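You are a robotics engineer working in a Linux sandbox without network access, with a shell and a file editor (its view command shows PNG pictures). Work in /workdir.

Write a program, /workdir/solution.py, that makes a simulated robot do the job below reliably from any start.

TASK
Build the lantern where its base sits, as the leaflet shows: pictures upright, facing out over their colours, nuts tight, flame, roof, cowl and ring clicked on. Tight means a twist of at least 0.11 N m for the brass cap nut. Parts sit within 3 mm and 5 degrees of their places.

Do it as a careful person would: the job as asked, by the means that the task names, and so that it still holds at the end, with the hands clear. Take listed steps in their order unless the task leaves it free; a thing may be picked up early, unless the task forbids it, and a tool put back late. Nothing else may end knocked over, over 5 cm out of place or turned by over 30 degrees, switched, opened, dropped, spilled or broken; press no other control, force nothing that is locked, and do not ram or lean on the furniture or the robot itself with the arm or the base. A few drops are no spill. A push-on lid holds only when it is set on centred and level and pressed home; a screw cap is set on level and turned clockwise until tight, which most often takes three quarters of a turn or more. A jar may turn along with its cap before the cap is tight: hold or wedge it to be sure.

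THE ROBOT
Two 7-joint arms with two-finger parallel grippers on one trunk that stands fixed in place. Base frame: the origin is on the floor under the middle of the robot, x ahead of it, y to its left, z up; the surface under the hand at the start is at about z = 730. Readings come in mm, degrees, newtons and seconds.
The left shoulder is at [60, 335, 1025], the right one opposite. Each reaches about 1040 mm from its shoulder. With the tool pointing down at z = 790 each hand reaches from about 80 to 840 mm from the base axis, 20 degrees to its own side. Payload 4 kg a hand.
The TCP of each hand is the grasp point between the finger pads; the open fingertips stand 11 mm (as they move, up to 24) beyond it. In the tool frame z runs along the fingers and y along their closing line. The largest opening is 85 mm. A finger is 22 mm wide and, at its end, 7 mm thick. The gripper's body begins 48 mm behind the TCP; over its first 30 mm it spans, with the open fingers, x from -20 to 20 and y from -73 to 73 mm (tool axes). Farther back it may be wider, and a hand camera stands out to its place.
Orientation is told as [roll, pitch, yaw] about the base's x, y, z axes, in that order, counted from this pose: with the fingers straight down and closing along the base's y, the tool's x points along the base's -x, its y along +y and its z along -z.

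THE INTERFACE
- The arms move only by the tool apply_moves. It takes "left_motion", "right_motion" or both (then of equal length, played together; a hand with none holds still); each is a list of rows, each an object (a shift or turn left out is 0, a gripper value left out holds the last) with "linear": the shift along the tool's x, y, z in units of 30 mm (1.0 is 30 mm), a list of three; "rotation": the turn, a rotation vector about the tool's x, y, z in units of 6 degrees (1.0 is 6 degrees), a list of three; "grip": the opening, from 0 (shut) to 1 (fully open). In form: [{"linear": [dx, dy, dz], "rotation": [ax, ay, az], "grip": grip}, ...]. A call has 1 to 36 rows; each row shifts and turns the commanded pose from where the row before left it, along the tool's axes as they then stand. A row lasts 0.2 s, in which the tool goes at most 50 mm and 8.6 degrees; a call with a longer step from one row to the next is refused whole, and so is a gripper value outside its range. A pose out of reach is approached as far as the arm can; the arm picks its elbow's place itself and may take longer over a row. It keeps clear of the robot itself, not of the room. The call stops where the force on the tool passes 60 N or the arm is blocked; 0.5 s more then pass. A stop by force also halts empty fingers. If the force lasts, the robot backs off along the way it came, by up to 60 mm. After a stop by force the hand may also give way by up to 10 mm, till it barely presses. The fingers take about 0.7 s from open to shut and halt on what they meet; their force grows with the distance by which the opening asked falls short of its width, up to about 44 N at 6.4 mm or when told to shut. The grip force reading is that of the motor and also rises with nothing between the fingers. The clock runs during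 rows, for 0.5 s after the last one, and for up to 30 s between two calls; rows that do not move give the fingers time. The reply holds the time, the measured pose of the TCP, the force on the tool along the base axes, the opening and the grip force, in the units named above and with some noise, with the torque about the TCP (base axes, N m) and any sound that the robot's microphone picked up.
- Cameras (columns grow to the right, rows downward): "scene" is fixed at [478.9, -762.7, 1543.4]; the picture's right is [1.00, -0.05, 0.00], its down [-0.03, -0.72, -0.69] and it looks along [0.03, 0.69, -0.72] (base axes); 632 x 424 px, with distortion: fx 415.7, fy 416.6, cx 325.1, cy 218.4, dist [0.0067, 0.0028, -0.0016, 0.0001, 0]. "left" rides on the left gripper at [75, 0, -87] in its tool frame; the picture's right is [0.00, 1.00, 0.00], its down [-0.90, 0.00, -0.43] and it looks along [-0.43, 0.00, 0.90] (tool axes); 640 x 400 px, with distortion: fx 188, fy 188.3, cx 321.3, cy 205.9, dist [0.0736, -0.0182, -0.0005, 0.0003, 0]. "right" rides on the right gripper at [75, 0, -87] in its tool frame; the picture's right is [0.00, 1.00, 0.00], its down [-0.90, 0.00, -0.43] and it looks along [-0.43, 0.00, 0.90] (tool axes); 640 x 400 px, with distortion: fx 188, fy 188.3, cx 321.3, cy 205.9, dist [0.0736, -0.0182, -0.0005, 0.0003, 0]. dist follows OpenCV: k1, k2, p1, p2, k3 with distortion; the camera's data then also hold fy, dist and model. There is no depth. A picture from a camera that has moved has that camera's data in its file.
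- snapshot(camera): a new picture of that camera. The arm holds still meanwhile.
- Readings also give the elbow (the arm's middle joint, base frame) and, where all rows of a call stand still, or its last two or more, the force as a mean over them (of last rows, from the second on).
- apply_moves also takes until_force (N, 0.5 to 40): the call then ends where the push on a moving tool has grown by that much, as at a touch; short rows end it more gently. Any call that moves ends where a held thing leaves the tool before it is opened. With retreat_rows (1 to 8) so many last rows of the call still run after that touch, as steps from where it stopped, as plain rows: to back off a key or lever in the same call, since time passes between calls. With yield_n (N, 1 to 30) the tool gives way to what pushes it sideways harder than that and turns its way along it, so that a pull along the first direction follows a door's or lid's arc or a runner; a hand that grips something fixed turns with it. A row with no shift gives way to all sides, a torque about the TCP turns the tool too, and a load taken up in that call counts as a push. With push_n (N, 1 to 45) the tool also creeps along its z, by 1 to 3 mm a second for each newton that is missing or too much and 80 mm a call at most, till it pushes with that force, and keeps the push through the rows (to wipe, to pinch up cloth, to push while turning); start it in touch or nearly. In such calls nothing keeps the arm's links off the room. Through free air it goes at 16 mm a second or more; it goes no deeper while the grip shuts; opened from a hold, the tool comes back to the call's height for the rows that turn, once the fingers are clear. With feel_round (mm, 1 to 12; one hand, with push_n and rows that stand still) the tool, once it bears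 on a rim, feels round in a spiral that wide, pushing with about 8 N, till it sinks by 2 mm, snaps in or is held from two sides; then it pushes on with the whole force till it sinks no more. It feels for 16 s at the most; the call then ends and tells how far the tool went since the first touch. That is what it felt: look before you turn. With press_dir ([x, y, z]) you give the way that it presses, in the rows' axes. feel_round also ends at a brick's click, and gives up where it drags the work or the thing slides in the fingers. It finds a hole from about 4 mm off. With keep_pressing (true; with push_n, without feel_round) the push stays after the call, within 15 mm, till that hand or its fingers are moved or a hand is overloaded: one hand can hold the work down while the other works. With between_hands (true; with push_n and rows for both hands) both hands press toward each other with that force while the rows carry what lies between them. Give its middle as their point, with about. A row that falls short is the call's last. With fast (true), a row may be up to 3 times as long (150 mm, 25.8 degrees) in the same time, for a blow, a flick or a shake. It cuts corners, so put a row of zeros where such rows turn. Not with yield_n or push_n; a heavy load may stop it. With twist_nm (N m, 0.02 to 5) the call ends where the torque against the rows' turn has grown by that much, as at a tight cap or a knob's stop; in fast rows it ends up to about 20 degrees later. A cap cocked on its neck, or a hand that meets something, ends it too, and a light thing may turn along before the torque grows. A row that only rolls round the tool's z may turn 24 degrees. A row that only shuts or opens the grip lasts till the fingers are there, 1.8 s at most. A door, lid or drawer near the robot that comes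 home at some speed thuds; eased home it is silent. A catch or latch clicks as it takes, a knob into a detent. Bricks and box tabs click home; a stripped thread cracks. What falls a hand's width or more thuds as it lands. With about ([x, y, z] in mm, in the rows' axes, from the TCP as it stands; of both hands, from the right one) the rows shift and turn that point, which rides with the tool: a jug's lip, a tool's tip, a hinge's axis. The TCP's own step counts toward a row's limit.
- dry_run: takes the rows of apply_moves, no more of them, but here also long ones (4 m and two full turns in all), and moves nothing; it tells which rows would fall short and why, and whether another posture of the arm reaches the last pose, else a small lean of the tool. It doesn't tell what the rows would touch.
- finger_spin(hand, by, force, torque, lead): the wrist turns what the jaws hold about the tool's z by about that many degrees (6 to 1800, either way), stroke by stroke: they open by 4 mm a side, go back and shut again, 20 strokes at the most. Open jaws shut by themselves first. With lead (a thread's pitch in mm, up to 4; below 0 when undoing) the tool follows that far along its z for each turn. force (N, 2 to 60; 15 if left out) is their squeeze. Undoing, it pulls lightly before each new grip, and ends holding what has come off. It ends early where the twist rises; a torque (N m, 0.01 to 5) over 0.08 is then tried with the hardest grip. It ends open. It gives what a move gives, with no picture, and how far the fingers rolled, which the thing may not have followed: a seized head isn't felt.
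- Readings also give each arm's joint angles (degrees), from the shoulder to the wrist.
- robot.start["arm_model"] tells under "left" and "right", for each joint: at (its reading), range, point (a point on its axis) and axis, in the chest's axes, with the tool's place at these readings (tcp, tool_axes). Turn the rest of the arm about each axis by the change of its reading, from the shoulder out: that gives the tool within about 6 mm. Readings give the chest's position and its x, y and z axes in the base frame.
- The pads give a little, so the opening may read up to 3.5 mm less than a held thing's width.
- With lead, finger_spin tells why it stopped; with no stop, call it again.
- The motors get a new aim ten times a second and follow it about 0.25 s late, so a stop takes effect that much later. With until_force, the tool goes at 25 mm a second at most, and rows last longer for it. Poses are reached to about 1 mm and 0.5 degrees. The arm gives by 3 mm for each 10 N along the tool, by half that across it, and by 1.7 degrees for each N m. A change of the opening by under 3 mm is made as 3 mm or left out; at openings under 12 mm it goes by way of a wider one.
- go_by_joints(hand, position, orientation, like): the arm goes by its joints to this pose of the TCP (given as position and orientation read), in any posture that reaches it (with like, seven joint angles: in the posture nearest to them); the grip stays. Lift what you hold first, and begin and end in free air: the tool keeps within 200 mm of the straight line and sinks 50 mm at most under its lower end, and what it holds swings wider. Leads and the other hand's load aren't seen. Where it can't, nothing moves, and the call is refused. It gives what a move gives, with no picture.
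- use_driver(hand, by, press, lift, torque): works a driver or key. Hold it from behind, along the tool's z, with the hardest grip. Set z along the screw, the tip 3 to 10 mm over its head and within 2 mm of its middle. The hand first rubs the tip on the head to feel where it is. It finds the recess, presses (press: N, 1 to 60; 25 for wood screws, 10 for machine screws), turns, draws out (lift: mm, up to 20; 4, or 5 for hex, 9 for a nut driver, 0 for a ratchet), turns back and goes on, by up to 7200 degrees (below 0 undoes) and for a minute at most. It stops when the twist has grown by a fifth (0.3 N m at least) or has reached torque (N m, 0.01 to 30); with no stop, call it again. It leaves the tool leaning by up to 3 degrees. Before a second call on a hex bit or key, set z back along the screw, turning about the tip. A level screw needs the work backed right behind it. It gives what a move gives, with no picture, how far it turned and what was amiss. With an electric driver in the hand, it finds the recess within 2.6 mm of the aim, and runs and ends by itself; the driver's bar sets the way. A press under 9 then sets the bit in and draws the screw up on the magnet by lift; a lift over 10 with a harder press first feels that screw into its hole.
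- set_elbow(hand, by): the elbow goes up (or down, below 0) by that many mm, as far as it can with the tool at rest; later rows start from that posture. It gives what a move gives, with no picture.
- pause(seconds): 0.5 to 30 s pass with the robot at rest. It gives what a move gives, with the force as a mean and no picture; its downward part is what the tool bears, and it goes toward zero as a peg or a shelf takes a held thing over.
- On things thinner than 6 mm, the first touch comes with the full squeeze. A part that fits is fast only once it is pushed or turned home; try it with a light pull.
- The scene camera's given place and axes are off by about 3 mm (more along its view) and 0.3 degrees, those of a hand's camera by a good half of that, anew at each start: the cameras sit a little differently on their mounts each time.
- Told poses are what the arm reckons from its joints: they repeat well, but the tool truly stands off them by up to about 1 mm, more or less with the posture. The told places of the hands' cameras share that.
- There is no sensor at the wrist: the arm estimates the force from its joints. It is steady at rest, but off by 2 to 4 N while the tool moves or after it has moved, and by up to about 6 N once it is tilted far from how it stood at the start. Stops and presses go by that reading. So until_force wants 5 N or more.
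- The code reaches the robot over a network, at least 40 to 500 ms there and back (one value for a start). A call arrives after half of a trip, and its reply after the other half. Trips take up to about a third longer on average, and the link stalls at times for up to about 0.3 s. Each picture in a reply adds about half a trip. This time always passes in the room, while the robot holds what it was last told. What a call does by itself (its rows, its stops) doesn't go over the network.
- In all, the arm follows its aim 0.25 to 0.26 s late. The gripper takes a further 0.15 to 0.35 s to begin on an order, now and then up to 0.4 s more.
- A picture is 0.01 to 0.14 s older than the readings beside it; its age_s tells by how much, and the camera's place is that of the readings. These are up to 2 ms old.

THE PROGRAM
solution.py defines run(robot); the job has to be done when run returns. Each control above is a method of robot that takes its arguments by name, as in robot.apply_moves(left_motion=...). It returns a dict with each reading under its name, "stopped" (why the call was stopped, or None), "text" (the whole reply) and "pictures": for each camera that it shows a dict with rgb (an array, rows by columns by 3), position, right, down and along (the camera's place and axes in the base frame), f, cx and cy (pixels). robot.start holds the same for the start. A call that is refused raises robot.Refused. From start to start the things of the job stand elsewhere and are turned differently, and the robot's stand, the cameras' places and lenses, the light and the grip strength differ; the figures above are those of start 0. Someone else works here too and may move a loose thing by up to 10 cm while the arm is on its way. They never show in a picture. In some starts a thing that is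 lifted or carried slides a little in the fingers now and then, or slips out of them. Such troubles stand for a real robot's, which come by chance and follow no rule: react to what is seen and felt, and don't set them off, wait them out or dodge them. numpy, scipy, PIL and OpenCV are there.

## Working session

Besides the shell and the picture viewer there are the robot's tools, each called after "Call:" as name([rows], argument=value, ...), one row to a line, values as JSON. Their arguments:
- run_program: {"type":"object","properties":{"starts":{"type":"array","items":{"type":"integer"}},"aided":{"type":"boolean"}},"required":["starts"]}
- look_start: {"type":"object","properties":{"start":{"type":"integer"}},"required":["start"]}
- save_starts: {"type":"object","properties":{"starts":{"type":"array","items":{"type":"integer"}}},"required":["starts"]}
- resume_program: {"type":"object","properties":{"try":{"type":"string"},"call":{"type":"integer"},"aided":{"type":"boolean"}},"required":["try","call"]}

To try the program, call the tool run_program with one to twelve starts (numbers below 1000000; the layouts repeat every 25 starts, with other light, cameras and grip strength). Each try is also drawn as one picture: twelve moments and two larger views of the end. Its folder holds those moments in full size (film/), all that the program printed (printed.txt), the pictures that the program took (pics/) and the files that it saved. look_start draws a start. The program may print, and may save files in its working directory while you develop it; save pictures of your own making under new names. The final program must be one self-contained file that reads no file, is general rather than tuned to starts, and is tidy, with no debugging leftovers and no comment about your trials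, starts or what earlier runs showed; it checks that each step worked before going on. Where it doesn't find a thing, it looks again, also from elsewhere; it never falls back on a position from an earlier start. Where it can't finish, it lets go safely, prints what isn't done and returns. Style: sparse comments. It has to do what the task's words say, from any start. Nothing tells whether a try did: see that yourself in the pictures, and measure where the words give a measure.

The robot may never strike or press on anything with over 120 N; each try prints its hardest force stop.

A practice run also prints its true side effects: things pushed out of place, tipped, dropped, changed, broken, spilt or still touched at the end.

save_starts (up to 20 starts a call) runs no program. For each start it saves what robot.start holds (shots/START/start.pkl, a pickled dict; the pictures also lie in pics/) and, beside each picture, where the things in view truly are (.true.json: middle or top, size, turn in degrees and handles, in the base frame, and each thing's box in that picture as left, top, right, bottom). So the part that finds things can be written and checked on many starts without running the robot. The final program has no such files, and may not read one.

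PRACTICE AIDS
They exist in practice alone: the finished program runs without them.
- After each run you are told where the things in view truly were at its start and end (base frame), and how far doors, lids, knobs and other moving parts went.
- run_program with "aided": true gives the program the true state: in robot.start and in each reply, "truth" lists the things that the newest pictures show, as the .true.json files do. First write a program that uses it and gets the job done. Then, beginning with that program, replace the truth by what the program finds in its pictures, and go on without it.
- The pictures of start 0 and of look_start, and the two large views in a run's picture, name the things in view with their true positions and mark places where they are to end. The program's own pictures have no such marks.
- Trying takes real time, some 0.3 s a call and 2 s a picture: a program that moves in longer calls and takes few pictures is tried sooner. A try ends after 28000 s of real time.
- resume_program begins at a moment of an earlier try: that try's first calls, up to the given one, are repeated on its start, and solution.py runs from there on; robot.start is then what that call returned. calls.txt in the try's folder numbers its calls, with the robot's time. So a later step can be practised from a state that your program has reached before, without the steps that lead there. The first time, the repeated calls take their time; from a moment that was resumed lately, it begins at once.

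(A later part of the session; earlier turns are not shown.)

```bash
cd /workdir && wc -l src/*.py dev/log.py && cat src/a_geometry.py src/b_hand.py src/c_parts.py
```

```text
  274 src/a_geometry.py
   50 src/b_hand.py
  140 src/c_parts.py
  199 src/d_view.py
  247 src/e_find.py
  225 src/f_arm.py
  227 src/g_plan.py
  461 src/h_build.py
  126 dev/log.py
 1949 total
"""Builds the printed lantern with two arms and their hand cameras. Units: mm, degrees, N."""
import functools
import itertools
import re

import cv2
import numpy as np
from scipy import ndimage
from scipy.spatial import cKDTree
from scipy.spatial.transform import Rotation

X, Y, Z = np.eye(3)
norm = np.linalg.norm


# ---------------------------------------------------------------- poses

def turn(vector):
    """Pose of a rotation given as a rotation vector in degrees."""
    pose = np.eye(4)
    pose[:3, :3] = cv2.Rodrigues(np.radians(np.asarray(vector, float)))[0]
    return pose


def shift(*vector):
    pose = np.eye(4)
    pose[:3, 3] = np.ravel(vector)
    return pose


def inverse(pose):
    result = np.eye(4)
    result[:3, :3] = pose[:3, :3].T
    result[:3, 3] = -pose[:3, 3] @ pose[:3, :3]
    return result


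def carry(pose, points):
    return np.asarray(points, float) @ pose[:3, :3].T + pose[:3, 3]


def local(pose, points):
    return (np.asarray(points, float) - pose[:3, 3]) @ pose[:3, :3]


def coordinates(pose, points):
    """Local x, y and z of many points, as three rows."""
    return pose[:3, :3].T @ points.T - (pose[:3, 3] @ pose[:3, :3])[:, None]


def rotation_vector(pose):
    return np.degrees(Rotation.from_matrix(pose[:3, :3]).as_rotvec())


def nudge(step):
    return shift(step[:3]) @ turn(step[3:])


def apart(a, b):
    """Distance and angle between two poses."""
    cosine = (np.sum(a[:3, :3] * b[:3, :3]) - 1) / 2
    return norm(a[:3, 3] - b[:3, 3]), np.degrees(np.arccos(np.clip(cosine, -1, 1)))


def unit(vector):
    return vector / np.maximum(norm(vector, axis=-1, keepdims=True), 1e-9)


def angle(a, b):
    return np.degrees(np.arccos(np.clip(unit(a) @ unit(b), -1, 1)))


def swing(a, b):
    """Rotation vector of the shortest turn from direction a to direction b."""
    axis = np.cross(a, b)
    if norm(axis) < 1e-9:
        axis = np.cross(a, X if abs(unit(a)[0]) < 0.9 else Y)
    return unit(axis) * angle(a, b)


def bearing(vector):
    return np.degrees(np.arctan2(vector[1], vector[0]))


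def towards(degrees):
    return np.array([np.cos(np.radians(degrees)), np.sin(np.radians(degrees)), 0.0])


def spaced(a, b, step):
    """Middles of equal pieces, about `step` long, of the stretch from a to b."""
    a, b = np.asarray(a, float), np.asarray(b, float)
    count = max(1, int(round(norm(b - a) / step)))
    return a + np.multiply.outer((np.arange(count) + 0.5) / count, b - a)


# ---------------------------------------------------------------- shapes

def join(pieces):
    pieces = [(np.zeros((0, 3)), np.zeros((0, 3)))] + list(pieces)
    return np.vstack([p for p, _ in pieces]), np.vstack([t for _, t in pieces])


def line(a, b, step=2.5):
    """Points and tangents along a straight edge."""
    points = spaced(a, b, step)
    return points, np.tile(unit(np.subtract(b, a)), (len(points), 1))


def circle(radius, centre, step=2.5):
    arcs = np.linspace(0, 2 * np.pi, 4 * max(3, int(np.pi * radius / step / 2)), endpoint=False)
    cos, sin = np.cos(arcs), np.sin(arcs)
    return radius * np.c_[cos, sin, 0 * cos] + centre, np.c_[-sin, cos, 0 * cos]


class Box:
    def __init__(self, low, high, pose=np.eye(4)):
        self.half = np.abs(np.subtract(high, low)) / 2
        self.pose = pose @ shift(np.add(low, high) / 2)
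        self.hulls = [carry(self.pose, list(itertools.product(*zip(-self.half, self.half))))]

    def distance(self, points):
        beyond = np.abs(coordinates(self.pose, points)) - self.half[:, None]
        return norm(np.maximum(beyond, 0), axis=0) + np.minimum(beyond.max(0), 0)

    def contour(self, eye):
        edges = []
        for axis, a, b in itertools.product(range(3), (-1, 1), (-1, 1)):
            ends = [carry(self.pose, np.roll([end, a, b], axis) * self.half) for end in (-1, 1)]
            edges.append(line(*ends, 4))
        return join(edges)

    def surface(self, step):
        ticks = [np.linspace(-h, h, int(np.ceil(2 * h / step)) + 1) for h in self.half]
        grid = np.stack(np.meshgrid(*ticks), -1).reshape(-1, 3)
        return carry(self.pose, grid[(np.abs(grid) > self.half - 1e-6).any(1)])


class Drum(Box):
    """The cylinder about z that fills a box, for quick distances."""

    def distance(self, points):
        x, y, z = coordinates(self.pose, points)
        return np.maximum(np.hypot(x, y) - self.half[0], np.abs(z) - self.half[2])


class Lathe:
    """Solid of revolution about z with a closed, counter-clockwise (radius, height) profile."""

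    def __init__(self, profile, pose=np.eye(4), smooth=()):
        self.corners, self.pose, self.smooth = np.array(profile, float), pose, smooth
        self.sides = [(a, b) for a, b in zip(self.corners, np.roll(self.corners, -1, 0)) if a[0] + b[0] > 0]
        self.hulls = [carry(pose, join(circle(r, z * Z, 6) for r, z in side)[0])
                      for side in self.sides if side[1][1] > side[0][1]]

    def distance(self, points):
        x, y, z = coordinates(self.pose, points)
        r = np.hypot(x, y)
        nearest, inside = np.full(r.shape, np.inf), np.zeros(r.shape, bool)
        for a, b in self.sides:
            (dr, dz), pr, pz = b - a, r - a[0], z - a[1]
            along = np.clip((pr * dr + pz * dz) / (dr * dr + dz * dz), 0, 1)
            nearest = np.minimum(nearest, np.hypot(pr - along * dr, pz - along * dz))
            if dz:
                inside ^= ((a[1] > z) != (b[1] > z)) & (pr < pz * dr / dz)
        return np.where(inside, -nearest, nearest)

    def contour(self, eye):
        eye = local(self.pose, eye)
        reach, facing = max(np.hypot(*eye[:2]), 1e-6), bearing(eye)
        slopes = np.roll(self.corners, -1, 0) - self.corners
        edges = []
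        for i, (r, z) in enumerate(self.corners):
            if r:
                points, tangents = circle(r, z * Z, 2)
                out = points[:, :2] @ eye[:2] / r - r
                before, after = (dz * out > dr * (eye[2] - z) for dr, dz in slopes[[i - 1, i]])
                shows = before ^ after if i in self.smooth else before | after
                edges.append((points[shows], tangents[shows]))
        for a, b in self.sides:
            dr, dz = b - a
            grazing = (a[0] + dr / dz * (eye[2] - a[1])) / reach if dz else np.inf
            if abs(grazing) < 1:
                for sign in (-1, 1):
                    out = towards(facing + sign * np.degrees(np.arccos(grazing)))
                    edges.append(line(a[0] * out + a[1] * Z, b[0] * out + b[1] * Z, 1.8))
        points, tangents = join(edges)
        return carry(self.pose, points), tangents @ self.pose[:3, :3].T

    def surface(self, step):
        rings = [c for a, b in self.sides for c in np.linspace(a, b, int(norm(b - a) / step) + 1, endpoint=False)]
        return carry(self.pose, join(circle(r, z * Z, step) for r, z in rings + [self.corners[-1]])[0])


class Plate(Box):
    """Box with a round hole along z."""

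    def __init__(self, low, high, hole):
        super().__init__(low, high)
        self.hole = hole

    def distance(self, points):
        return np.maximum(super().distance(points), self.hole - np.hypot(*coordinates(self.pose, points)[:2]))

    def rims(self, step):
        return [circle(self.hole, self.pose[:3, 3] + side * self.half[2] * Z, step) for side in (-1, 1)]

    def contour(self, eye):
        return join([super().contour(eye)] + self.rims(4))

    def surface(self, step):
        points = super().surface(step)
        return np.vstack([points[self.distance(points) < 0.01], join(self.rims(step))[0]])


class Hoop:
    """Round wire bent to a circle about z."""

    def __init__(self, radius, wire, pose):
        self.radius, self.wire, self.pose = radius, wire, pose
        cuts = [carry(pose, [(radius + wire * r) * towards(a) + wire * z * Z for r, z, _ in circle(1, 0 * Z)[0][::2]])
                for a in range(0, 361, 15)]
        self.hulls = [np.vstack(pair) for pair in zip(cuts, cuts[1:])]

    def distance(self, points):
        x, y, z = coordinates(self.pose, points)
        return np.hypot(np.hypot(x, y) - self.radius, z) - self.wire

    def contour(self, eye):
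        core, tangents = circle(self.radius, 0 * Z)
        core, tangents = carry(self.pose, core), tangents @ self.pose[:3, :3].T
        out = self.wire * unit(np.cross(tangents, core - eye))
        return join([(core + out, tangents), (core - out, tangents)])

    def surface(self, step):
        return np.vstack([hull[:len(hull) // 2] for hull in self.hulls])


class Shape:
    """Union of solids, with further edges that show on their faces."""

    def __init__(self, *solids, marks=()):
        self.solids, self.marks = solids, join(marks)
        self.hulls = [hull for solid in solids for hull in solid.hulls]
        self.corners = np.vstack(self.hulls)
        self.half = np.ptp(self.corners, axis=0) / 2
        self.centre = self.corners.min(0) + self.half
        self.radius = norm(self.corners - self.centre, axis=1).max()

    def distance(self, points):
        return np.min([solid.distance(points) for solid in self.solids], 0)

    def contour(self, eye):
        return join([solid.contour(eye) for solid in self.solids] + [self.marks])

    def points(self):
        return np.vstack([solid.surface(5 if self.radius < 150 else 14) for solid in self.solids])

    def hides(self, eye, points, margin):
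        """Which sight lines from the points to the eye come nearer to the shape than `margin`."""
        span, ways = norm(eye - points, axis=1), unit(eye - points)
        closest = np.sum((self.centre - points) * ways, 1)
        miss = norm(points + closest[:, None] * ways - self.centre, axis=1)
        chord = np.sqrt(np.maximum((self.radius + 3) ** 2 - miss ** 2, 0))
        gone, end = np.maximum(closest - chord, 1.0), np.minimum(closest + chord, span)
        hidden = np.zeros(len(points), bool)
        for _ in range(60):
            live = np.flatnonzero(~hidden & (gone < end))
            if not len(live):
                break
            room = self.distance(points[live] + gone[live, None] * ways[live]) - margin
            hidden[live] = room < 0
            gone[live] += np.maximum(room, 0.6 + 0.03 * gone[live])
        return hidden


# ---------------------------------------------------------------- the hand

FULL_GAP = 85.0
CAMERA_AT = np.array([75.0, 0.0, -87.0])
DOWN = np.diag([-1.0, 1.0, -1.0, 1.0])
PAD_EDGES = join(line(np.multiply(a, (1, side, 1)), np.multiply(b, (1, side, 1)), step) for side in (-1, 1)
                 for a, b, step in [((-11, 42.6, -20), (-11, 42.6, 5), 3), ((-8, 42.6, 11), (7, 42.6, 11), 3),
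                                    ((8.5, 44.5, 10), (8.5, 48, 10), 0.5)])


def fingertip(gap):
    """How far the fingertips stand beyond the TCP at this opening."""
    return np.sqrt(57.15 ** 2 - (gap / 2 - 4.9) ** 2) - 33.0


def link(a, b, half_width, half_thickness):
    dy, dz = np.subtract(b, a)
    pose = shift(0, *a) @ turn(X * np.degrees(np.arctan2(-dy, dz)))
    return Box((-half_width, -half_thickness, -4), (half_width, half_thickness, np.hypot(dy, dz) + 4.5), pose)


@functools.lru_cache(None)
def finger_shape(gap):
    tip, half = fingertip(gap), gap / 2
    closing = np.radians(41.1) - np.arcsin((half - 4.9) / 57.15)
    knee = np.array([30.6 + 31.7 * np.cos(closing - 0.12), -83.5 + 31.7 * np.sin(closing - 0.12)])
    solids = [Box((-16, -20, -70), (16, 20, -48)), Box((-21, -40, -100), (21, 40, -58))]
    for s in (-1, 1):
        solids += [Box((-11, s * half, tip - 38), (11, s * (half + 7.5), tip)),
                   Box((-7.5, s * (half + 2), tip - 45), (7.5, s * (half + 13.5), tip - 8)),
                   link((s * (half + 8), tip - 45), (s * (half + 25), tip - 51), 13.5, 6.5),
                   link((s * 13, -77), (s * (half + 7.8), tip - 45), 19.5, 6.5),
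                   link(knee * (s, 1), (s * (half + 25), tip - 51), 13.5, 6.5),
                   link((s * 30.6, -83.5), knee * (s, 1), 13.5, 7)]
    return Shape(*solids)


WRIST_BOXES = (Drum((-42, -42, -160), (42, 42, -98)),
               Drum((-46, -46, -350), (46, 46, -160)),
               Box((-60, -18, -125), (-36, 18, -84)),
               Box((40, -47, -192), (86, 47, -133)),
               Box((35, -12, -122), (70, 12, -100)),
               Box((-18, -18, -30), (18, 18, 1), shift(CAMERA_AT) @ turn(-25.5 * Y)))


@functools.lru_cache(None)
def hand_shape(gap):
    return Shape(*finger_shape(gap).solids, *WRIST_BOXES)


# ---------------------------------------------------------------- the kit
# Places are told from the middle of the base's top, with x towards the blue mark.

QUARTERS = [turn(90 * k * Z) for k in range(4)]
TABLE, BOARD = -29.0, -20.0
BOARD_LOW, BOARD_HIGH = np.array([-200.0, -370.0]), np.array([140.0, 370.0])
ROD, ROD_TOP, THREAD, PITCH = 55.0, 136.5, 5.3, 0.8
CORNERS = [(ROD, -ROD), (ROD, ROD), (-ROD, -ROD), (-ROD, ROD)]


def fourfold(edges):
    points, tangents = join(edges)
    return [(carry(quarter, points), carry(quarter, tangents)) for quarter in QUARTERS]


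def outline(corners, step):
    return [line(a, b, step) for a, b in zip(corners, corners[1:])]


def cylinder(radius, low, high, x=0, y=0):
    return Lathe([(0, low), (radius, low), (radius, high), (0, high)], shift(x, y, 0))


class Pinch:
    """Where the fingers find a part `width` wide: along the `span` of each stance's z, every `spin` degrees."""

    def __init__(self, width, span, spin=10, stances=(np.eye(4),), clearance=1.4):
        self.width, self.span, self.stances, self.clearance = width, span, stances, clearance
        self.spins = np.array([turn(degrees * Z) for degrees in range(0, 360, spin)])


class Kind(Shape):
    """A sort of part with its foot at z = 0. It looks the same `folds` times about z and can rest at the `tilts`."""

    def __init__(self, *solids, colour, pinch, tilts, folds=36, pinches_lying=(), plain=(), marks=()):
        super().__init__(*solids, *plain, marks=marks)
        self.colour, self.coloured, self.tilts, self.folds = colour, Shape(*solids), tilts, folds
        self.pinch, self.pinches_lying, self.foot = pinch, pinches_lying or [pinch], self.hulls[0][:, 1].max()
        self.repeats = [turn(360 / folds * k * Z) for k in range(folds)]


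CUP = Kind(Lathe([(0, 0), (24, 0), (24, 23), (19.5, 23), (19.5, 4), (0, 4)]),
           colour='brass', pinch=Pinch(48, (0, 23)), tilts=(0, 90, 180))
BODY = Kind(Lathe([(0, 0), (19, 0), (19, 40), (13.3, 40), (13.3, 4), (0, 4)]),
            colour='cream', pinch=Pinch(38, (0, 40)), tilts=(0, 90, 180))
BATTERY = Kind(cylinder(13, 0, 34.5), plain=[cylinder(13, 34.5, 48.5), cylinder(4, 48, 50)],
               colour='blue', pinch=Pinch(26, (0, 48.5)), tilts=(0, 90))
FLAME = Kind(Lathe([(13.3, 0), (19, 0), (19, 23), (0, 23), (0, 17), (13.3, 17)]),
             plain=[Lathe([(0, 22), (3.2, 22), (3.2, 26), (5.7, 32), (0.6, 47), (0, 47)], smooth=(2, 3, 4))],
             colour='cream', pinch=Pinch(38, (0, 23)), tilts=(0, 90, 128))
POST = Kind(Box((-10, -10, 0), (10, 10, 126)),
            marks=[circle(3.1, 126 * Z)] + fourfold(
                outline([(10, 2.3, 126), (6, 2.3, 126), (6, -2.3, 126), (10, -2.3, 126)], 2)
                + [line((10, y, 0), (10, y, 126), 6) for y in (-2.3, 2.3)]),
            colour='wood', pinch=Pinch(20, (100, 126), 90), tilts=(0, 90), folds=4)
PANEL = Kind(Box((-48, -1.5, 0), (48, 1.5, 116)), colour='cream', tilts=(0,), folds=1,
             pinch=Pinch(3, (86, 116), 180, [shift(x * X) for x in (0, -10, 10, -20, 20)]))
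FRAME = Kind(Plate((-68, -68, 0), (68, 68, 8), 42), marks=fourfold([circle(3.5, (ROD, ROD, 8))]),
             colour='teal', pinch=Pinch(27, (0, 8), 90, [shift(y * Y) for y in (-54.5, 54.5)]), tilts=(0,), folds=4)
NUT = Kind(Lathe([(2.7, 0), (10.4, 0), (10.4, 13.2), (8.7, 17.3), (5.2, 19.1), (0, 19.7), (0, 11), (2.7, 11)],
                 smooth=(3, 4)),
           colour='brass', pinch=Pinch(20.8, (0, 13)), tilts=(0, 90, 180))
ROOF = Kind(Lathe([(0, 0), (41.5, 0), (41.5, 7.5), (52, 7.5), (52, 10), (19, 39.5), (19, 61), (12, 61), (12, 68.5),
                   (0, 68.5)]),
            colour='copper', pinch=Pinch(38, (40, 61)), tilts=(0, 123))
COWL = Kind(Lathe([(12.3, 0), (25, 0), (25, 10), (19.4, 15.5), (9, 19.5), (0, 20), (0, 8), (12.3, 8)], smooth=(3, 4)),
            plain=[cylinder(3.2, 19, 28)], colour='teal', pinch=Pinch(50, (0, 10)), tilts=(0, 141))
RING = Kind(Lathe([(3.4, 0), (8.9, 0), (8.9, 15), (0, 15), (0, 9), (3.4, 9)]),
            Hoop(17.8, 2.1, shift(34 * Z) @ turn(90 * X)), colour='brass', tilts=(0, 100), folds=2,
            pinch=Pinch(4.4, (17, 54), 180),
            pinches_lying=[Pinch(40.4, (29, 37), 180, [turn(90 * Z)], -0.5), Pinch(17.8, (0, 15)),
                           Pinch(54.6, (-3, 3), 180, [shift(26 * Z) @ turn(100 * X) @ turn(90 * Y) @ flip
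                                                      for flip in QUARTERS[::2]], -1)])

BASE = Shape(Box((-74, -74, BOARD), (74, 74, -8)), Plate((-74, -74, -12), (74, 74, 0), 24.5))
BASE_BORDERS = join(fourfold([line((59.9, -28, 0.65), (59.9, 28, 0.65), 4)]
                             + [line((63, y, 0.65), (69, y, 0.65), 2) for y in (-31.55, 31.55)]))
BASE_EDGES = join(fourfold([line((74, 38 * s, 0), (74, 70 * s, 0), 4) for s in (-1, 1)]))
RODS = [Shape(cylinder(2.5, -8, ROD_TOP, x, y)) for x, y in CORNERS]
RACKS = [shift(x, y, BOARD) @ turn(90 * Z) for x in (-100, 5) for y in (190, 305)]
PEGS = [(100, y) for y in (155, 215, 275, 335)]
RAILS = [Shape(Box((x - 6, -370, BOARD), (x + 6, -200, -8))) for x in (30, 80)]
JIG = ([BASE, *RODS, *RAILS, Shape(cylinder(3, BOARD, BOARD + 9, -35, -135))]
       + [Shape(cylinder(2.6, BOARD, BOARD + 36, x, y)) for x, y in PEGS]
       + [Shape(Box((74, -30, BOARD), (83, 30, -8), quarter)) for quarter in QUARTERS]
       + [Shape(*(Box((-40, 2.5 * side, 0), (40, 14 * side, 18), rack) for side in (-1, 1))) for rack in RACKS])
FLOORS = [Shape(Box((*BOARD_LOW, TABLE), (*BOARD_HIGH, BOARD))), *RAILS, BASE]
MARKS = ('blue', 'magenta', 'green', 'orange')


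class Thing:
    def __init__(self, shape, pose=None):
        self.shape, self.pose = shape, pose

    @property
    def centre(self):
        return carry(self.pose, self.shape.centre)

    def hides(self, eye, points, margin):
        return self.shape.hides(local(self.pose, eye), local(self.pose, points), margin)


class Part(Thing):
    """It first meets its mates `entry` above its seat, and ends with its lowest `sunk` out of the fingers' reach.

    A part that clicks has a `knob`: its width, and the height of the shoulder under it that the fingertips press on.
    """

    def __init__(self, name, kind, seat, entry, sunk=0, mates=(), knob=None, stand=None, mark=None):
        super().__init__(kind, stand)
        self.name, self.seat, self.entry, self.sunk = name, seat, entry, sunk
        self.mates, self.knob, self.mark = list(mates), knob, mark
        self.certain = stand is not None
        self.inspected = self.placed = self.done = False
        self.origin, self.detours = None, 0


def leaflet(site):
    """The parts in the order of the leaflet's steps."""
    def at(*place):
        return site @ shift(*place)

    cup = Part('candle cup', CUP, at(0, 0, -8), 8, sunk=8)
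    body = Part('candle body', BODY, at(0, 0, -4), 19, sunk=19, mates=[cup])
    battery = Part('battery', BATTERY, at(0, 0, 0), 36, sunk=36, mates=[body])
    flame = Part('flame top', FLAME, at(0, 0, 36), 14, mates=[battery, body], knob=(11.4, 23))
    posts = [Part('post', POST, at(*corner, -8), ROD_TOP + 8, stand=at(*peg, BOARD)) for corner, peg in zip(CORNERS, PEGS)]
    panels = []
    for picture, mark in ('flower', 'magenta'), ('wave', 'blue'), ('sun', 'orange'), ('leaf', 'green'):
        seat = site @ QUARTERS[MARKS.index(mark)] @ shift(ROD * X) @ turn(-90 * Z)
        beside = [post for post in posts if apart(post.seat, seat)[0] < 70]
        panels.append(Part(picture + ' panel', PANEL, seat, 118, mates=beside, mark=mark))
    frame = Part('top frame', FRAME, at(0, 0, 118), ROD_TOP - 118, sunk=-11, stand=at(55, -285, -8))
    nuts = [Part('cap nut', NUT, at(x, y, 126 + THREAD), ROD_TOP - 126 - THREAD, sunk=-4) for x, y in CORNERS]
    roof = Part('roof', ROOF, at(0, 0, 118.5), 7.5, mates=[frame], knob=(24, 61))
    cowl = Part('cowl', COWL, at(0, 0, 179.5), 7.5, mates=[roof], knob=(6.4, 20))
    ring = Part('ring', RING, at(0, 0, 199.5) @ turn(90 * Z), 8, mates=[cowl], knob=(4.4, 15))
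    return [cup, body, battery, flame, *posts, *panels, frame, *nuts, roof, cowl, ring]
```

```bash
cd /workdir && cat src/d_view.py src/e_find.py
```

```text
# ---------------------------------------------------------------- pictures

class View:
    """A picture and the place of its camera; a hand's calibration applies to all its pictures."""

    def __init__(self, picture, arm=None):
        self.rgb, self.arm = picture['rgb'].astype(np.float32), arm
        self.focal = np.array([picture['f'], picture.get('fy', picture['f'])])
        self.middle = np.array([picture['cx'], picture['cy']])
        self.distortion = picture.get('dist', np.zeros(5))
        self.told = shift(picture['position'])
        self.told[:3, :3] = np.transpose([picture['right'], picture['down'], picture['along']])
        self.offset = np.zeros(3)
        self.free = np.ones(self.rgb.shape[:2], np.float32)
        if arm:
            self.on_tool = inverse(arm.pose) @ shift(arm.bias) @ self.told
            self.free -= self.silhouette([Thing(finger_shape(round(arm.gap)), arm.pose)], 3)

    @property
    def pose(self):
        return shift(self.arm.bias + self.offset) @ self.told @ self.arm.mount if self.arm else self.told

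    @property
    def eye(self):
        return self.pose[:3, 3]

    def tint(self):
        """Logarithms of red over green, of green over blue and of green."""
        red, green, blue = cv2.split(np.log(cv2.GaussianBlur(self.rgb, (0, 0), 0.7) + 4))
        return np.dstack([red - green, green - blue, green])

    def project(self, points, pose=None):
        points = local(self.pose if pose is None else pose, points)
        x, y = np.moveaxis(points[..., :2] / np.maximum(points[..., 2:], 1.0), -1, 0)
        k1, k2, p1, p2, k3 = self.distortion
        r = np.minimum(x * x + y * y, 3.6)
        scale = 1 + r * (k1 + r * (k2 + r * k3)) + 2 * (p1 * np.clip(y, -2, 2) + p2 * np.clip(x, -2, 2))
        return np.stack([x * scale + p2 * r, y * scale + p1 * r], -1) * self.focal + self.middle

    def scale(self, point):
        """Pixels to a millimetre at a point."""
        return self.focal[0] / max(local(self.pose, point)[2], 30)

    def shows(self, points):
        return sample(self.free, self.project(points)) > 0.99

    def silhouette(self, things, grow):
        hulls = [self.project(carry(thing.pose, hull)) for thing in things for hull in thing.shape.hulls]
        return cv2.dilate(fill(hulls, self.rgb.shape[:2]), np.ones((2 * grow + 1,) * 2, np.uint8))


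def sample(image, pixels, method=cv2.INTER_LINEAR):
    grid = np.clip(pixels, -9, 9999).astype(np.float32).reshape(len(pixels), -1, 2)
    return cv2.remap(image, grid, None, method).reshape(pixels.shape[:-1] + image.shape[2:])


def fill(hulls, size):
    mask = np.zeros(size, np.float32)
    for hull in hulls:
        corners = np.round(np.clip(hull, -9999, 9999) * 8).astype(np.int32)
        cv2.fillConvexPoly(mask, cv2.convexHull(corners), 1.0, shift=3)
    return mask


def plane(low, high, step, height):
    """Grid of points on a level plane, with x along its rows."""
    x, y = np.meshgrid(*(np.arange(a, b + step / 2, step) for a, b in zip(low, high)))
    return np.stack([x, y, np.full(x.shape, float(height))], -1)


# ---------------------------------------------------------------- fitting edges

def steps(profiles):
    return norm(ndimage.gaussian_filter1d(profiles, 1.5, axis=1, order=1), axis=2) * 2


def ridges(profiles):
    return -ndimage.gaussian_filter1d(profiles.min(2), 2, axis=1, order=2) * 4


def search(view, pixels, tangents, reach, response):
    """Offset across each edge point to the likeliest edge within reach, and that edge's strength."""
    normals = tangents[:, ::-1] * (-1, 1)
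    offsets = np.arange(-np.ceil(reach) - 3, np.ceil(reach) + 3.1, 0.5)
    across = pixels[:, None] + offsets[:, None] * normals[:, None]
    strength = response(sum(sample(view.rgb, across + k * tangents[:, None], cv2.INTER_CUBIC) for k in (-1, 0, 1)) / 3)
    left, here, right = strength[:, :-2], strength[:, 1:-1], strength[:, 2:]
    found = offsets[1:-1] + 0.25 * (left - right) / np.minimum(left - 2 * here + right, -1e-6)
    peaks = np.where((here >= left) & (here > right) & (here > 2.5) & (np.abs(found) <= reach), here, 0)
    best = np.arange(len(pixels)), np.argmax(np.sqrt(peaks) / (1 + (found / reach) ** 2), axis=1)
    return normals, np.where(peaks[best] > 0, found[best], 0), peaks[best]


def solve_edges(tracks, spread, reaches, trust):
    """Parameters that lay the tracked edges on those pictured, and how well the pictures bear them out.

    A track holds a view, points, tangents, a response, the pixels to a millimetre
    and a function from the parameters and points to pixels.
    """
    values, prior = np.zeros(len(spread)), np.diag(np.square(1 / np.asarray(spread, float)))
    support = [0.0]
    for reach in reaches:
        hessian, gradient, support = prior.copy(), -prior @ values, []
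        for view, points, tangents, response, scale, project in tracks:
            pixels, span = project(values, points), max(1.5, reach * scale)
            along = unit(project(values, points + 0.1 * tangents) - pixels)
            normals, misses, strengths = search(view, pixels, along, span, response)
            slopes = np.transpose([np.sum((project(values + step, points) - pixels) * normals, 1) / 0.01
                                   for step in 0.01 * np.eye(len(values))])
            clear = strengths / (strengths + 4)
            weights = clear / (1 + (3.5 * misses / span) ** 2) * trust / max(len(points), 40)
            hessian += slopes.T @ (slopes * weights[:, None])
            gradient += slopes.T @ (misses * weights)
            support += list(clear / (1 + (misses / max(0.6, 0.4 * scale)) ** 2))
        values += np.linalg.solve(hessian, gradient)
    return values, np.sum(support) / (len(support) + 10)


def unscreened(view, points, screens):
    shown = view.shows(points)
    for screen in screens:
        shown[shown] = ~screen.hides(view.eye, points[shown], 0.3)
    return shown


def visible_edges(view, shape, pose, others=()):
    eye = local(pose, view.eye)
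    points, tangents = shape.contour(eye)
    shown = unscreened(view, carry(pose, points), others) & (shape.distance(points) > -0.2)
    shown[shown] = ~shape.hides(eye, points[shown], -0.15)
    return points[shown], tangents[shown]


def fit(shape, pose, views, spread, reach=3.0, frame=None, others=()):
    """Refines a pose by the shape's edges; `spread` is its doubt along and about the axes of `frame`."""
    frame = shift(carry(pose, shape.centre)) if frame is None else frame
    start = inverse(frame) @ pose

    def moved(values):
        return frame @ nudge(values) @ start

    tracks = []
    for view in views:
        points, tangents = visible_edges(view, shape, pose, others)
        if len(points) > 5:
            tracks.append((view, points, tangents, steps, view.scale(carry(pose, points.mean(0))),
                           lambda values, points, view=view: view.project(carry(moved(values), points))))
    values, support = solve_edges(tracks, spread, np.geomspace(reach, 0.8, 7), 100)
    return moved(values), support


def colouring(kind, pose, views, others):
    """How far the pixels that the part would cover at this pose have its colour."""
    points = carry(pose, kind.coloured.points[::1 + len(kind.coloured.points) // 150])
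    tints = [sample(view.tint, view.project(points))[unscreened(view, points, others)] - view.arm.grey for view in views]
    return np.sum(np.minimum(likeness(kind.colour, np.vstack(tints)), 1)) / (sum(map(len, tints)) + 1)


def fit_held(kind, pose, views, pads, others):
    """Pose of a held part: where it was taken, unless the views show that it has slid between the pads."""
    def rated(guess, spread):
        fitted, support = fit(kind, guess, views, spread, 4, pads, others)
        return fitted, support + 0.3 * colouring(kind, fitted, views, others), support

    best, score, support = rated(pose, (1, 0.3, 0.3, 0.2, 0.4, 0.3))
    bar = score + 0.1
    for _ in range(3):
        tilts = [(0, y, 0) for y in (0, -4, 4, -8, 8)] + [(x, y, 0) for x in (-3, 3) for y in (-4, 0, 4) if support < 0.4]
        guesses = [shift(-drop * Z) @ pads @ turn(tilt) @ inverse(pads) @ best for drop in (-5, 0, 4, 9, 14) for tilt in tilts]
        pose, score, support = max((rated(guess, (2, 0.3, 3, 0.4, 3, 0.4)) for guess in guesses), key=lambda result: result[1])
        if score < bar:
            break
        best, bar = pose, score + 0.02
    return best


def calibrate(views, site):
    """Mount error of a hand's camera and the base's pose as that hand finds it."""
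    on_tool = np.mean([view.on_tool for view in views], 0)

    def placed(values):
        return shift(values[6:9]) @ site @ turn(values[9] * Z)

    tracks = []
    for view in views:
        tracks.append((view, *PAD_EDGES, steps, 1.2,
                       lambda values, points, view=view: view.project(points, on_tool @ nudge(values[:6]))))
        for (points, tangents), response in (BASE_BORDERS, ridges), (BASE_EDGES, steps):
            shown = view.shows(carry(site, points))
            if shown.any():
                tracks.append((view, points[shown], tangents[shown], response, view.scale(site[:3, 3]),
                               lambda values, points, view=view:
                               view.project(carry(placed(values), points), view.told @ nudge(values[:6]))))
    spread, reaches = [2, 2, 3, 0.2, 0.2, 0.2, 9, 9, 9, 5], [7, 6, 6, 5, 5, 4, 3, 2, 1, 1, 1]
    values, support = solve_edges(tracks, spread, reaches, 100)
    return nudge(values[:6]), placed(values), support


# ---------------------------------------------------------------- finding things

PAPER_TINT = (0, 0.07, 0)


def ramp(values, low, high):
    return np.clip((values - low) / (high - low), 0, 1)


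def likeness(colour, tint):
    """How much each pixel looks like a colour, from its tint against the board's grey."""
    red, yellow, light = np.moveaxis(tint, -1, 0)
    return {'brass': lambda: ramp(yellow, 0.3, 0.6) * ramp(yellow - 1.3 * red, 0, 0.15),
            'copper': lambda: ramp(red, 0.3, 0.45) * ramp(yellow, 0.1, 0.3) * ramp(1.5 * red - yellow, 0, 0.15),
            'cream': lambda: (2 * ramp(yellow + 0.3 * red + 0.15 * np.clip(light, -0.5, 0.2), 0, 0.2)
                              * ramp(-yellow, -0.55, -0.35)),
            'wood': lambda: ramp(yellow, 0.15, 0.3) * ramp(red, 0.1, 0.2),
            'teal': lambda: ramp(-red, 0.15, 0.4) * ramp(-np.abs(yellow), -0.35, -0.2),
            'blue': lambda: ramp(-yellow, 0.1, 0.35) * ramp(-red, -0.3, -0.1),
            'magenta': lambda: ramp(red, 0.2, 0.5) * ramp(-yellow, 0, 0.25),
            'green': lambda: ramp(-red, 0.05, 0.25) * ramp(yellow, 0.15, 0.35),
            'orange': lambda: ramp(red, 0.15, 0.35) * ramp(yellow, 0.45, 0.7)}[colour]().astype(np.float32)


def correlate(image, template):
    return cv2.matchTemplate(image, template, cv2.TM_CCORR)


def peak(scores):
    return np.unravel_index(np.argmax(scores), scores.shape)


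def find_base(views, height):
    """Rough pose of the base from the four coloured marks round its teal top, or None."""
    step, best = 3.0, (0.4, None)
    grid = plane((300, -650), (1000, 650), step, height)
    around = plane((-84, -84), (84, 84), step, 0)
    for view in views:
        tint, seen = sample(view.tint, view.project(grid)), view.shows(grid)
        if seen.sum() < 2000:
            continue
        tint -= np.median(tint[seen], 0)
        layers = [likeness(colour, tint) * seen for colour in MARKS + ('teal',)]
        for yaw in range(0, 360, 3):
            areas = [(np.abs(local(turn(yaw * Z) @ quarter, around) - 66 * X) < (5, 30, 1)).all(2) for quarter in QUARTERS]
            areas.append(norm(around, axis=2) < 56)
            scores = sum(correlate(layer, np.float32(area / area.sum())) for layer, area in zip(layers, areas)) / 5
            scores *= 1 if view.arm else 0.7
            if scores.max() > best[0]:
                best = scores.max(), shift(grid[peak(scores)] + (84, 84, 0)) @ turn(yaw * Z)
    return best[1]


class Patch:
    """A view laid flat on a level grid, without the pixels that known things explain."""

    def __init__(self, view, grid, known):
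        self.view, self.grid, self.step = view, grid, grid[0, 1, 0] - grid[0, 0, 0]
        pixels = view.project(grid)
        self.tint = sample(view.tint, pixels) - np.float32(view.arm.grey)
        self.valid = np.float32(sample(view.free * (1 - view.silhouette(known, 1)), pixels) > 0.99)
        along_y, along_x = np.gradient(cv2.GaussianBlur(self.tint, (0, 0), 0.8) * np.float32((2, 2.5, 1)), axis=(0, 1))
        xx, xy, yy = (np.sum(a * b, 2) for a, b in [(along_x, along_x), (along_x, along_y), (along_y, along_y)])
        power = xx + yy
        self.grain = np.dstack([xx - yy, 2 * xy]) * (self.valid / (cv2.dilate(power, None) + 0.0006))[..., None]

    def flatten(self, points):
        eye, origin = self.view.eye, self.grid[0, 0]
        flat = eye + (points - eye) * (origin[2] - eye[2]) / np.minimum(points[:, 2:] - eye[2], -1)
        return (flat - origin)[:, :2] / self.step

    def contrast(self, colour, inside, band):
        """For each shift: the colour inside an outline less that round it, and the share of it in sight."""
        layer = likeness(colour, self.tint) * self.valid
        shares = [correlate(self.valid, area / (area.sum() + 1)) for area in (inside, band)]
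        means = [correlate(layer, area / (area.sum() + 1)) / (share + 0.02) for area, share in zip((inside, band), shares)]
        share = np.maximum(shares[0] * shares[1], 0)
        return np.tanh(means[0] - means[1]) * share, share

    def match(self, kind, pose, play):
        """How well the part at this pose explains the patch, for each shift by up to `play` cells."""
        size = np.subtract(self.valid.shape, 2 * play)
        whole, inside = (fill([self.flatten(carry(pose, hull)) - play for hull in shape.hulls], size)
                         for shape in (kind, kind.coloured))
        contrast, share = self.contrast(kind.colour, inside, cv2.dilate(whole, None, iterations=3) - whole)
        points, tangents = visible_edges(self.view, kind, pose)
        cells = self.flatten(carry(pose, points))
        x, y = unit(self.flatten(carry(pose, points + tangents)) - cells).T
        columns, rows = np.clip(np.round(cells - play), 0, size[::-1] - 1).astype(int).T
        template = np.zeros((*size, 2), np.float32)
        template[rows, columns] = np.c_[y * y - x * x, -2 * x * y]
        edges = correlate(self.grain, template) / (norm(template, axis=2).sum() + 15)
        return contrast + 2 * edges * np.sqrt(share), share


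def disc(radius, size):
    return np.float32(norm(plane((-size, -size), (size, size), 1, 0), axis=2) <= radius)


def pooled(results):
    scores, shares = np.sum(results, 0)
    return scores / (shares + 0.25)


class Scene:
    """What is known to stand where."""

    def __init__(self, site):
        self.site = site
        self.jig = [Thing(shape, site) for shape in JIG]
        self.parts = leaflet(site)
        self.depth = BOARD_HIGH[0] + 30

    def known(self, without=None, near=None, within=0):
        things = self.jig + [part for part in self.parts if part is not without and part.pose is not None]
        return [t for t in things if near is None or norm(t.centre - near) < within + t.shape.radius]

    def floor(self, points, grow=0):
        (x, y, _), height = np.moveaxis(local(self.site, points), -1, 0), TABLE
        for top in FLOORS:
            over = (abs(x - top.centre[0]) < top.half[0] + grow) & (abs(y - top.centre[1]) < top.half[1] + grow)
            height = np.where(over, top.centre[2] + top.half[2], height)
        return self.site[2, 3] + height

    def laid(self, kind, attitude, spot, floor=None):
        """Pose of a part with its middle over the spot, lowered till it touches."""
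        pose = shift(spot) @ attitude @ shift(-kind.centre)
        points = carry(pose, kind.points)
        return shift(np.max((self.floor(points) if floor is None else floor) - points[:, 2]) * Z) @ pose

    def sightings(self, kind, views, count):
        """Spots where the views agree on a blob of the part's colour and size."""
        step, found = 3.0, []
        low, high = self.site[:2, 3] + (-290, -620), self.site[:2, 3] + (260, 500)
        radius = kind.foot / step
        size = int(radius) + 7
        inside, band = disc(0.8 * radius, size), disc(size, size) - disc(1.2 * radius + 1, size)
        for height in TABLE, BOARD:
            grid = plane(low, high, step, self.site[2, 3] + height + min(kind.foot, 12))
            scores = pooled([Patch(view, grid, self.known()).contrast(kind.colour, inside, band) for view in views])
            tops = (scores == cv2.dilate(scores, np.ones((7, 7)))) & (scores > 0.12)
            found += zip(scores[tops], grid[size:-size, size:-size][tops])
        spots = []
        for _, spot in sorted(found, key=lambda sighting: -sighting[0]):
            if all(norm((spot - other)[:2]) > 15 for other in spots):
                spots.append(spot)
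        return spots[:count]

    def recognise(self, part, views, spot, thorough=False):
        """Best score and pose for the part lying about at the spot; if thorough, it may lean on something."""
        kind, step = part.shape, 0.8 if part.shape is NUT else 1.3
        floors, play = set(self.floor(circle(kind.radius + 3, spot)[0])), int(max(16, kind.radius - kind.foot) / step)
        stances = list(itertools.product(kind.tilts, floors)) + [(tilt, None) for tilt in range(22, 170, 22) if thorough]
        if part.pose is not None and part.pose[2, 2] > 0.99 and min(abs(part.pose[2, 3] - f) for f in floors) > 2:
            stances.append((0, part.pose[2, 3]))
        half = step * (play + int(1.7 * kind.radius / step) + 6)
        known = self.known(part, spot, 250)
        patches = [Patch(view, plane(spot[:2] - half, spot[:2] + half, step, spot[2]), known) for view in views]
        guesses = []
        for tilt, floor in stances:
            tried = []
            for yaw in range(0, 360 if tilt % 180 else 360 // kind.folds, 24 if not floor else 15 if kind.radius < 30 else 8):
                pose = self.laid(kind, turn(yaw * Z) @ turn(tilt * X), spot, floor)
                scores = pooled([patch.match(kind, pose, play) for patch in patches])
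                row, column = np.subtract(peak(scores), play)
                tried.append((scores.max(), bool(floor), shift(step * column, step * row, 0) @ pose))
            guesses += [b for a, b, c in zip(tried[-1:] + tried, tried, tried[1:] + tried) if b[0] >= max(a[0], c[0])]
        results = []
        for _, resting, pose in sorted(guesses, key=lambda guess: -guess[0] - 0.15 * guess[1])[:10 if thorough else 4]:
            for steady in {resting, len(floors) == 1 and not thorough}:
                spread = (3, 3, 0.4, 0.7, 0.7, 10) if steady else (3, 3, 3, 10, 10, 10)
                refined = pose
                for reach in (3, 1.5) if steady else (4, 3, 1.5):
                    refined, support = fit(kind, refined, views, spread, reach, others=known)
                score = pooled([patch.match(kind, refined, 1) for patch in patches]).max()
                overturned = refined[2, 2] < -0.7 and kind in (CUP, BODY)
                corners = carry(refined, kind.corners)
                buried = np.max(self.floor(corners, -2) - corners[:, 2]) > 4 and apart(refined, part.seat)[0] > 8
                results.append((score / 4 + support / 2 + 0.03 * steady - 0.15 * (overturned or buried), refined))
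        return max(results, key=lambda result: result[0])

    def clearest(self, views, spot, count):
        probes, known = circle(14, spot, 9)[0], self.known(None, spot, 250)

        def worth(view):
            unhidden = view.shows(probes) & (sample(view.silhouette(known, 0), view.project(probes)) < 0.5)
            return np.mean(unhidden) ** 2 / norm(view.eye - spot)
        return sorted(views, key=worth)[-count:]

    def discover(self, parts, views):
        """Gives the parts, all of one kind and unplaced, the likeliest poses that the views offer."""
        kind, results = parts[0].shape, []

        def free(spot, poses):
            return all(norm((carry(pose, kind.centre) - spot)[:2]) > kind.radius + 3 for pose in poses)

        for spot in self.sightings(kind, views, len(parts) + 7):
            certain = [pose for score, pose in results if score > 0.6]
            if len(certain) < len(parts) and free(spot, certain):
                results.append(self.recognise(parts[0], self.clearest(views, spot, 3), spot))
        chosen = []
        for score, pose in sorted(results, key=lambda result: -result[0]):
            if score > 0.42 and free(carry(pose, kind.centre), chosen):
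                chosen.append(pose)
        for part, pose in zip(parts, chosen):
            part.pose = pose
            self.depth = max(self.depth, local(self.site, part.centre)[0] + kind.radius + 20)

    def sort_panels(self, views):
        """Tells by their colours which panel stands in which rack and which way it faces, and whether that is plain."""
        panels = [part for part in self.parts if part.mark]
        screens = [Thing(PANEL, rack) for rack in RACKS]
        face = carry(turn(90 * X), plane((-42, 24), (42, 112), 4, -1.8).reshape(-1, 3))
        evidence = {}
        for (index, rack), flip in itertools.product(enumerate(RACKS), QUARTERS[::2]):
            points, tints = carry(self.site @ rack @ flip, face), [np.zeros((200, 3))]
            for view in views:
                eye, flat = local(self.site, view.eye), local(self.site, points)
                if unit(local(rack @ flip, eye) - PANEL.centre)[1] > 0.2:
                    shown = view.shows(points) & ~np.any([screen.hides(eye, flat, -0.1) for screen in screens], 0)
                    tints.append(sample(view.tint, view.project(points))[shown] - view.arm.grey - PAPER_TINT)
            for panel in panels:
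                amount = likeness(panel.mark, np.vstack(tints)).mean()
                if amount >= evidence.get((panel, index), (0,))[0]:
                    evidence[panel, index] = amount, self.site @ rack @ flip
        order = max(itertools.permutations(range(4)), key=lambda order: sum(evidence[k][0] for k in zip(panels, order)))
        for panel, index in zip(panels, order):
            amount, panel.pose = evidence[panel, index]
            panel.certain = amount > 0.012
        return all(panel.certain for panel in panels)

    def anchor(self, view, mates, screens):
        """Takes the arm's small error out of a view, by the base, its rods and the mates."""
        screens = [thing for thing in screens if thing.shape is not BASE]
        edges = []
        for (points, tangents), response in (BASE_BORDERS, ridges), (BASE_EDGES, steps):
            shown = unscreened(view, carry(self.site, points), screens)
            edges.append((self.site, points[shown], tangents[shown], response))
        for thing in mates + [thing for thing in self.jig if thing.shape in RODS]:
            others = [screen for screen in screens if screen is not thing]
            edges.append((thing.pose, *visible_edges(view, thing.shape, thing.pose, others), steps))
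        tracks = [(view, carry(pose, points), tangents @ pose[:3, :3].T, response, view.scale(carry(pose, points.mean(0))),
                   lambda values, points: view.project(points - values))
                  for pose, points, tangents, response in edges if len(points) > 5]
        view.offset = solve_edges(tracks, [0.6] * 3, [2.5, 2, 1.5, 1, 1], 60)[0]
```

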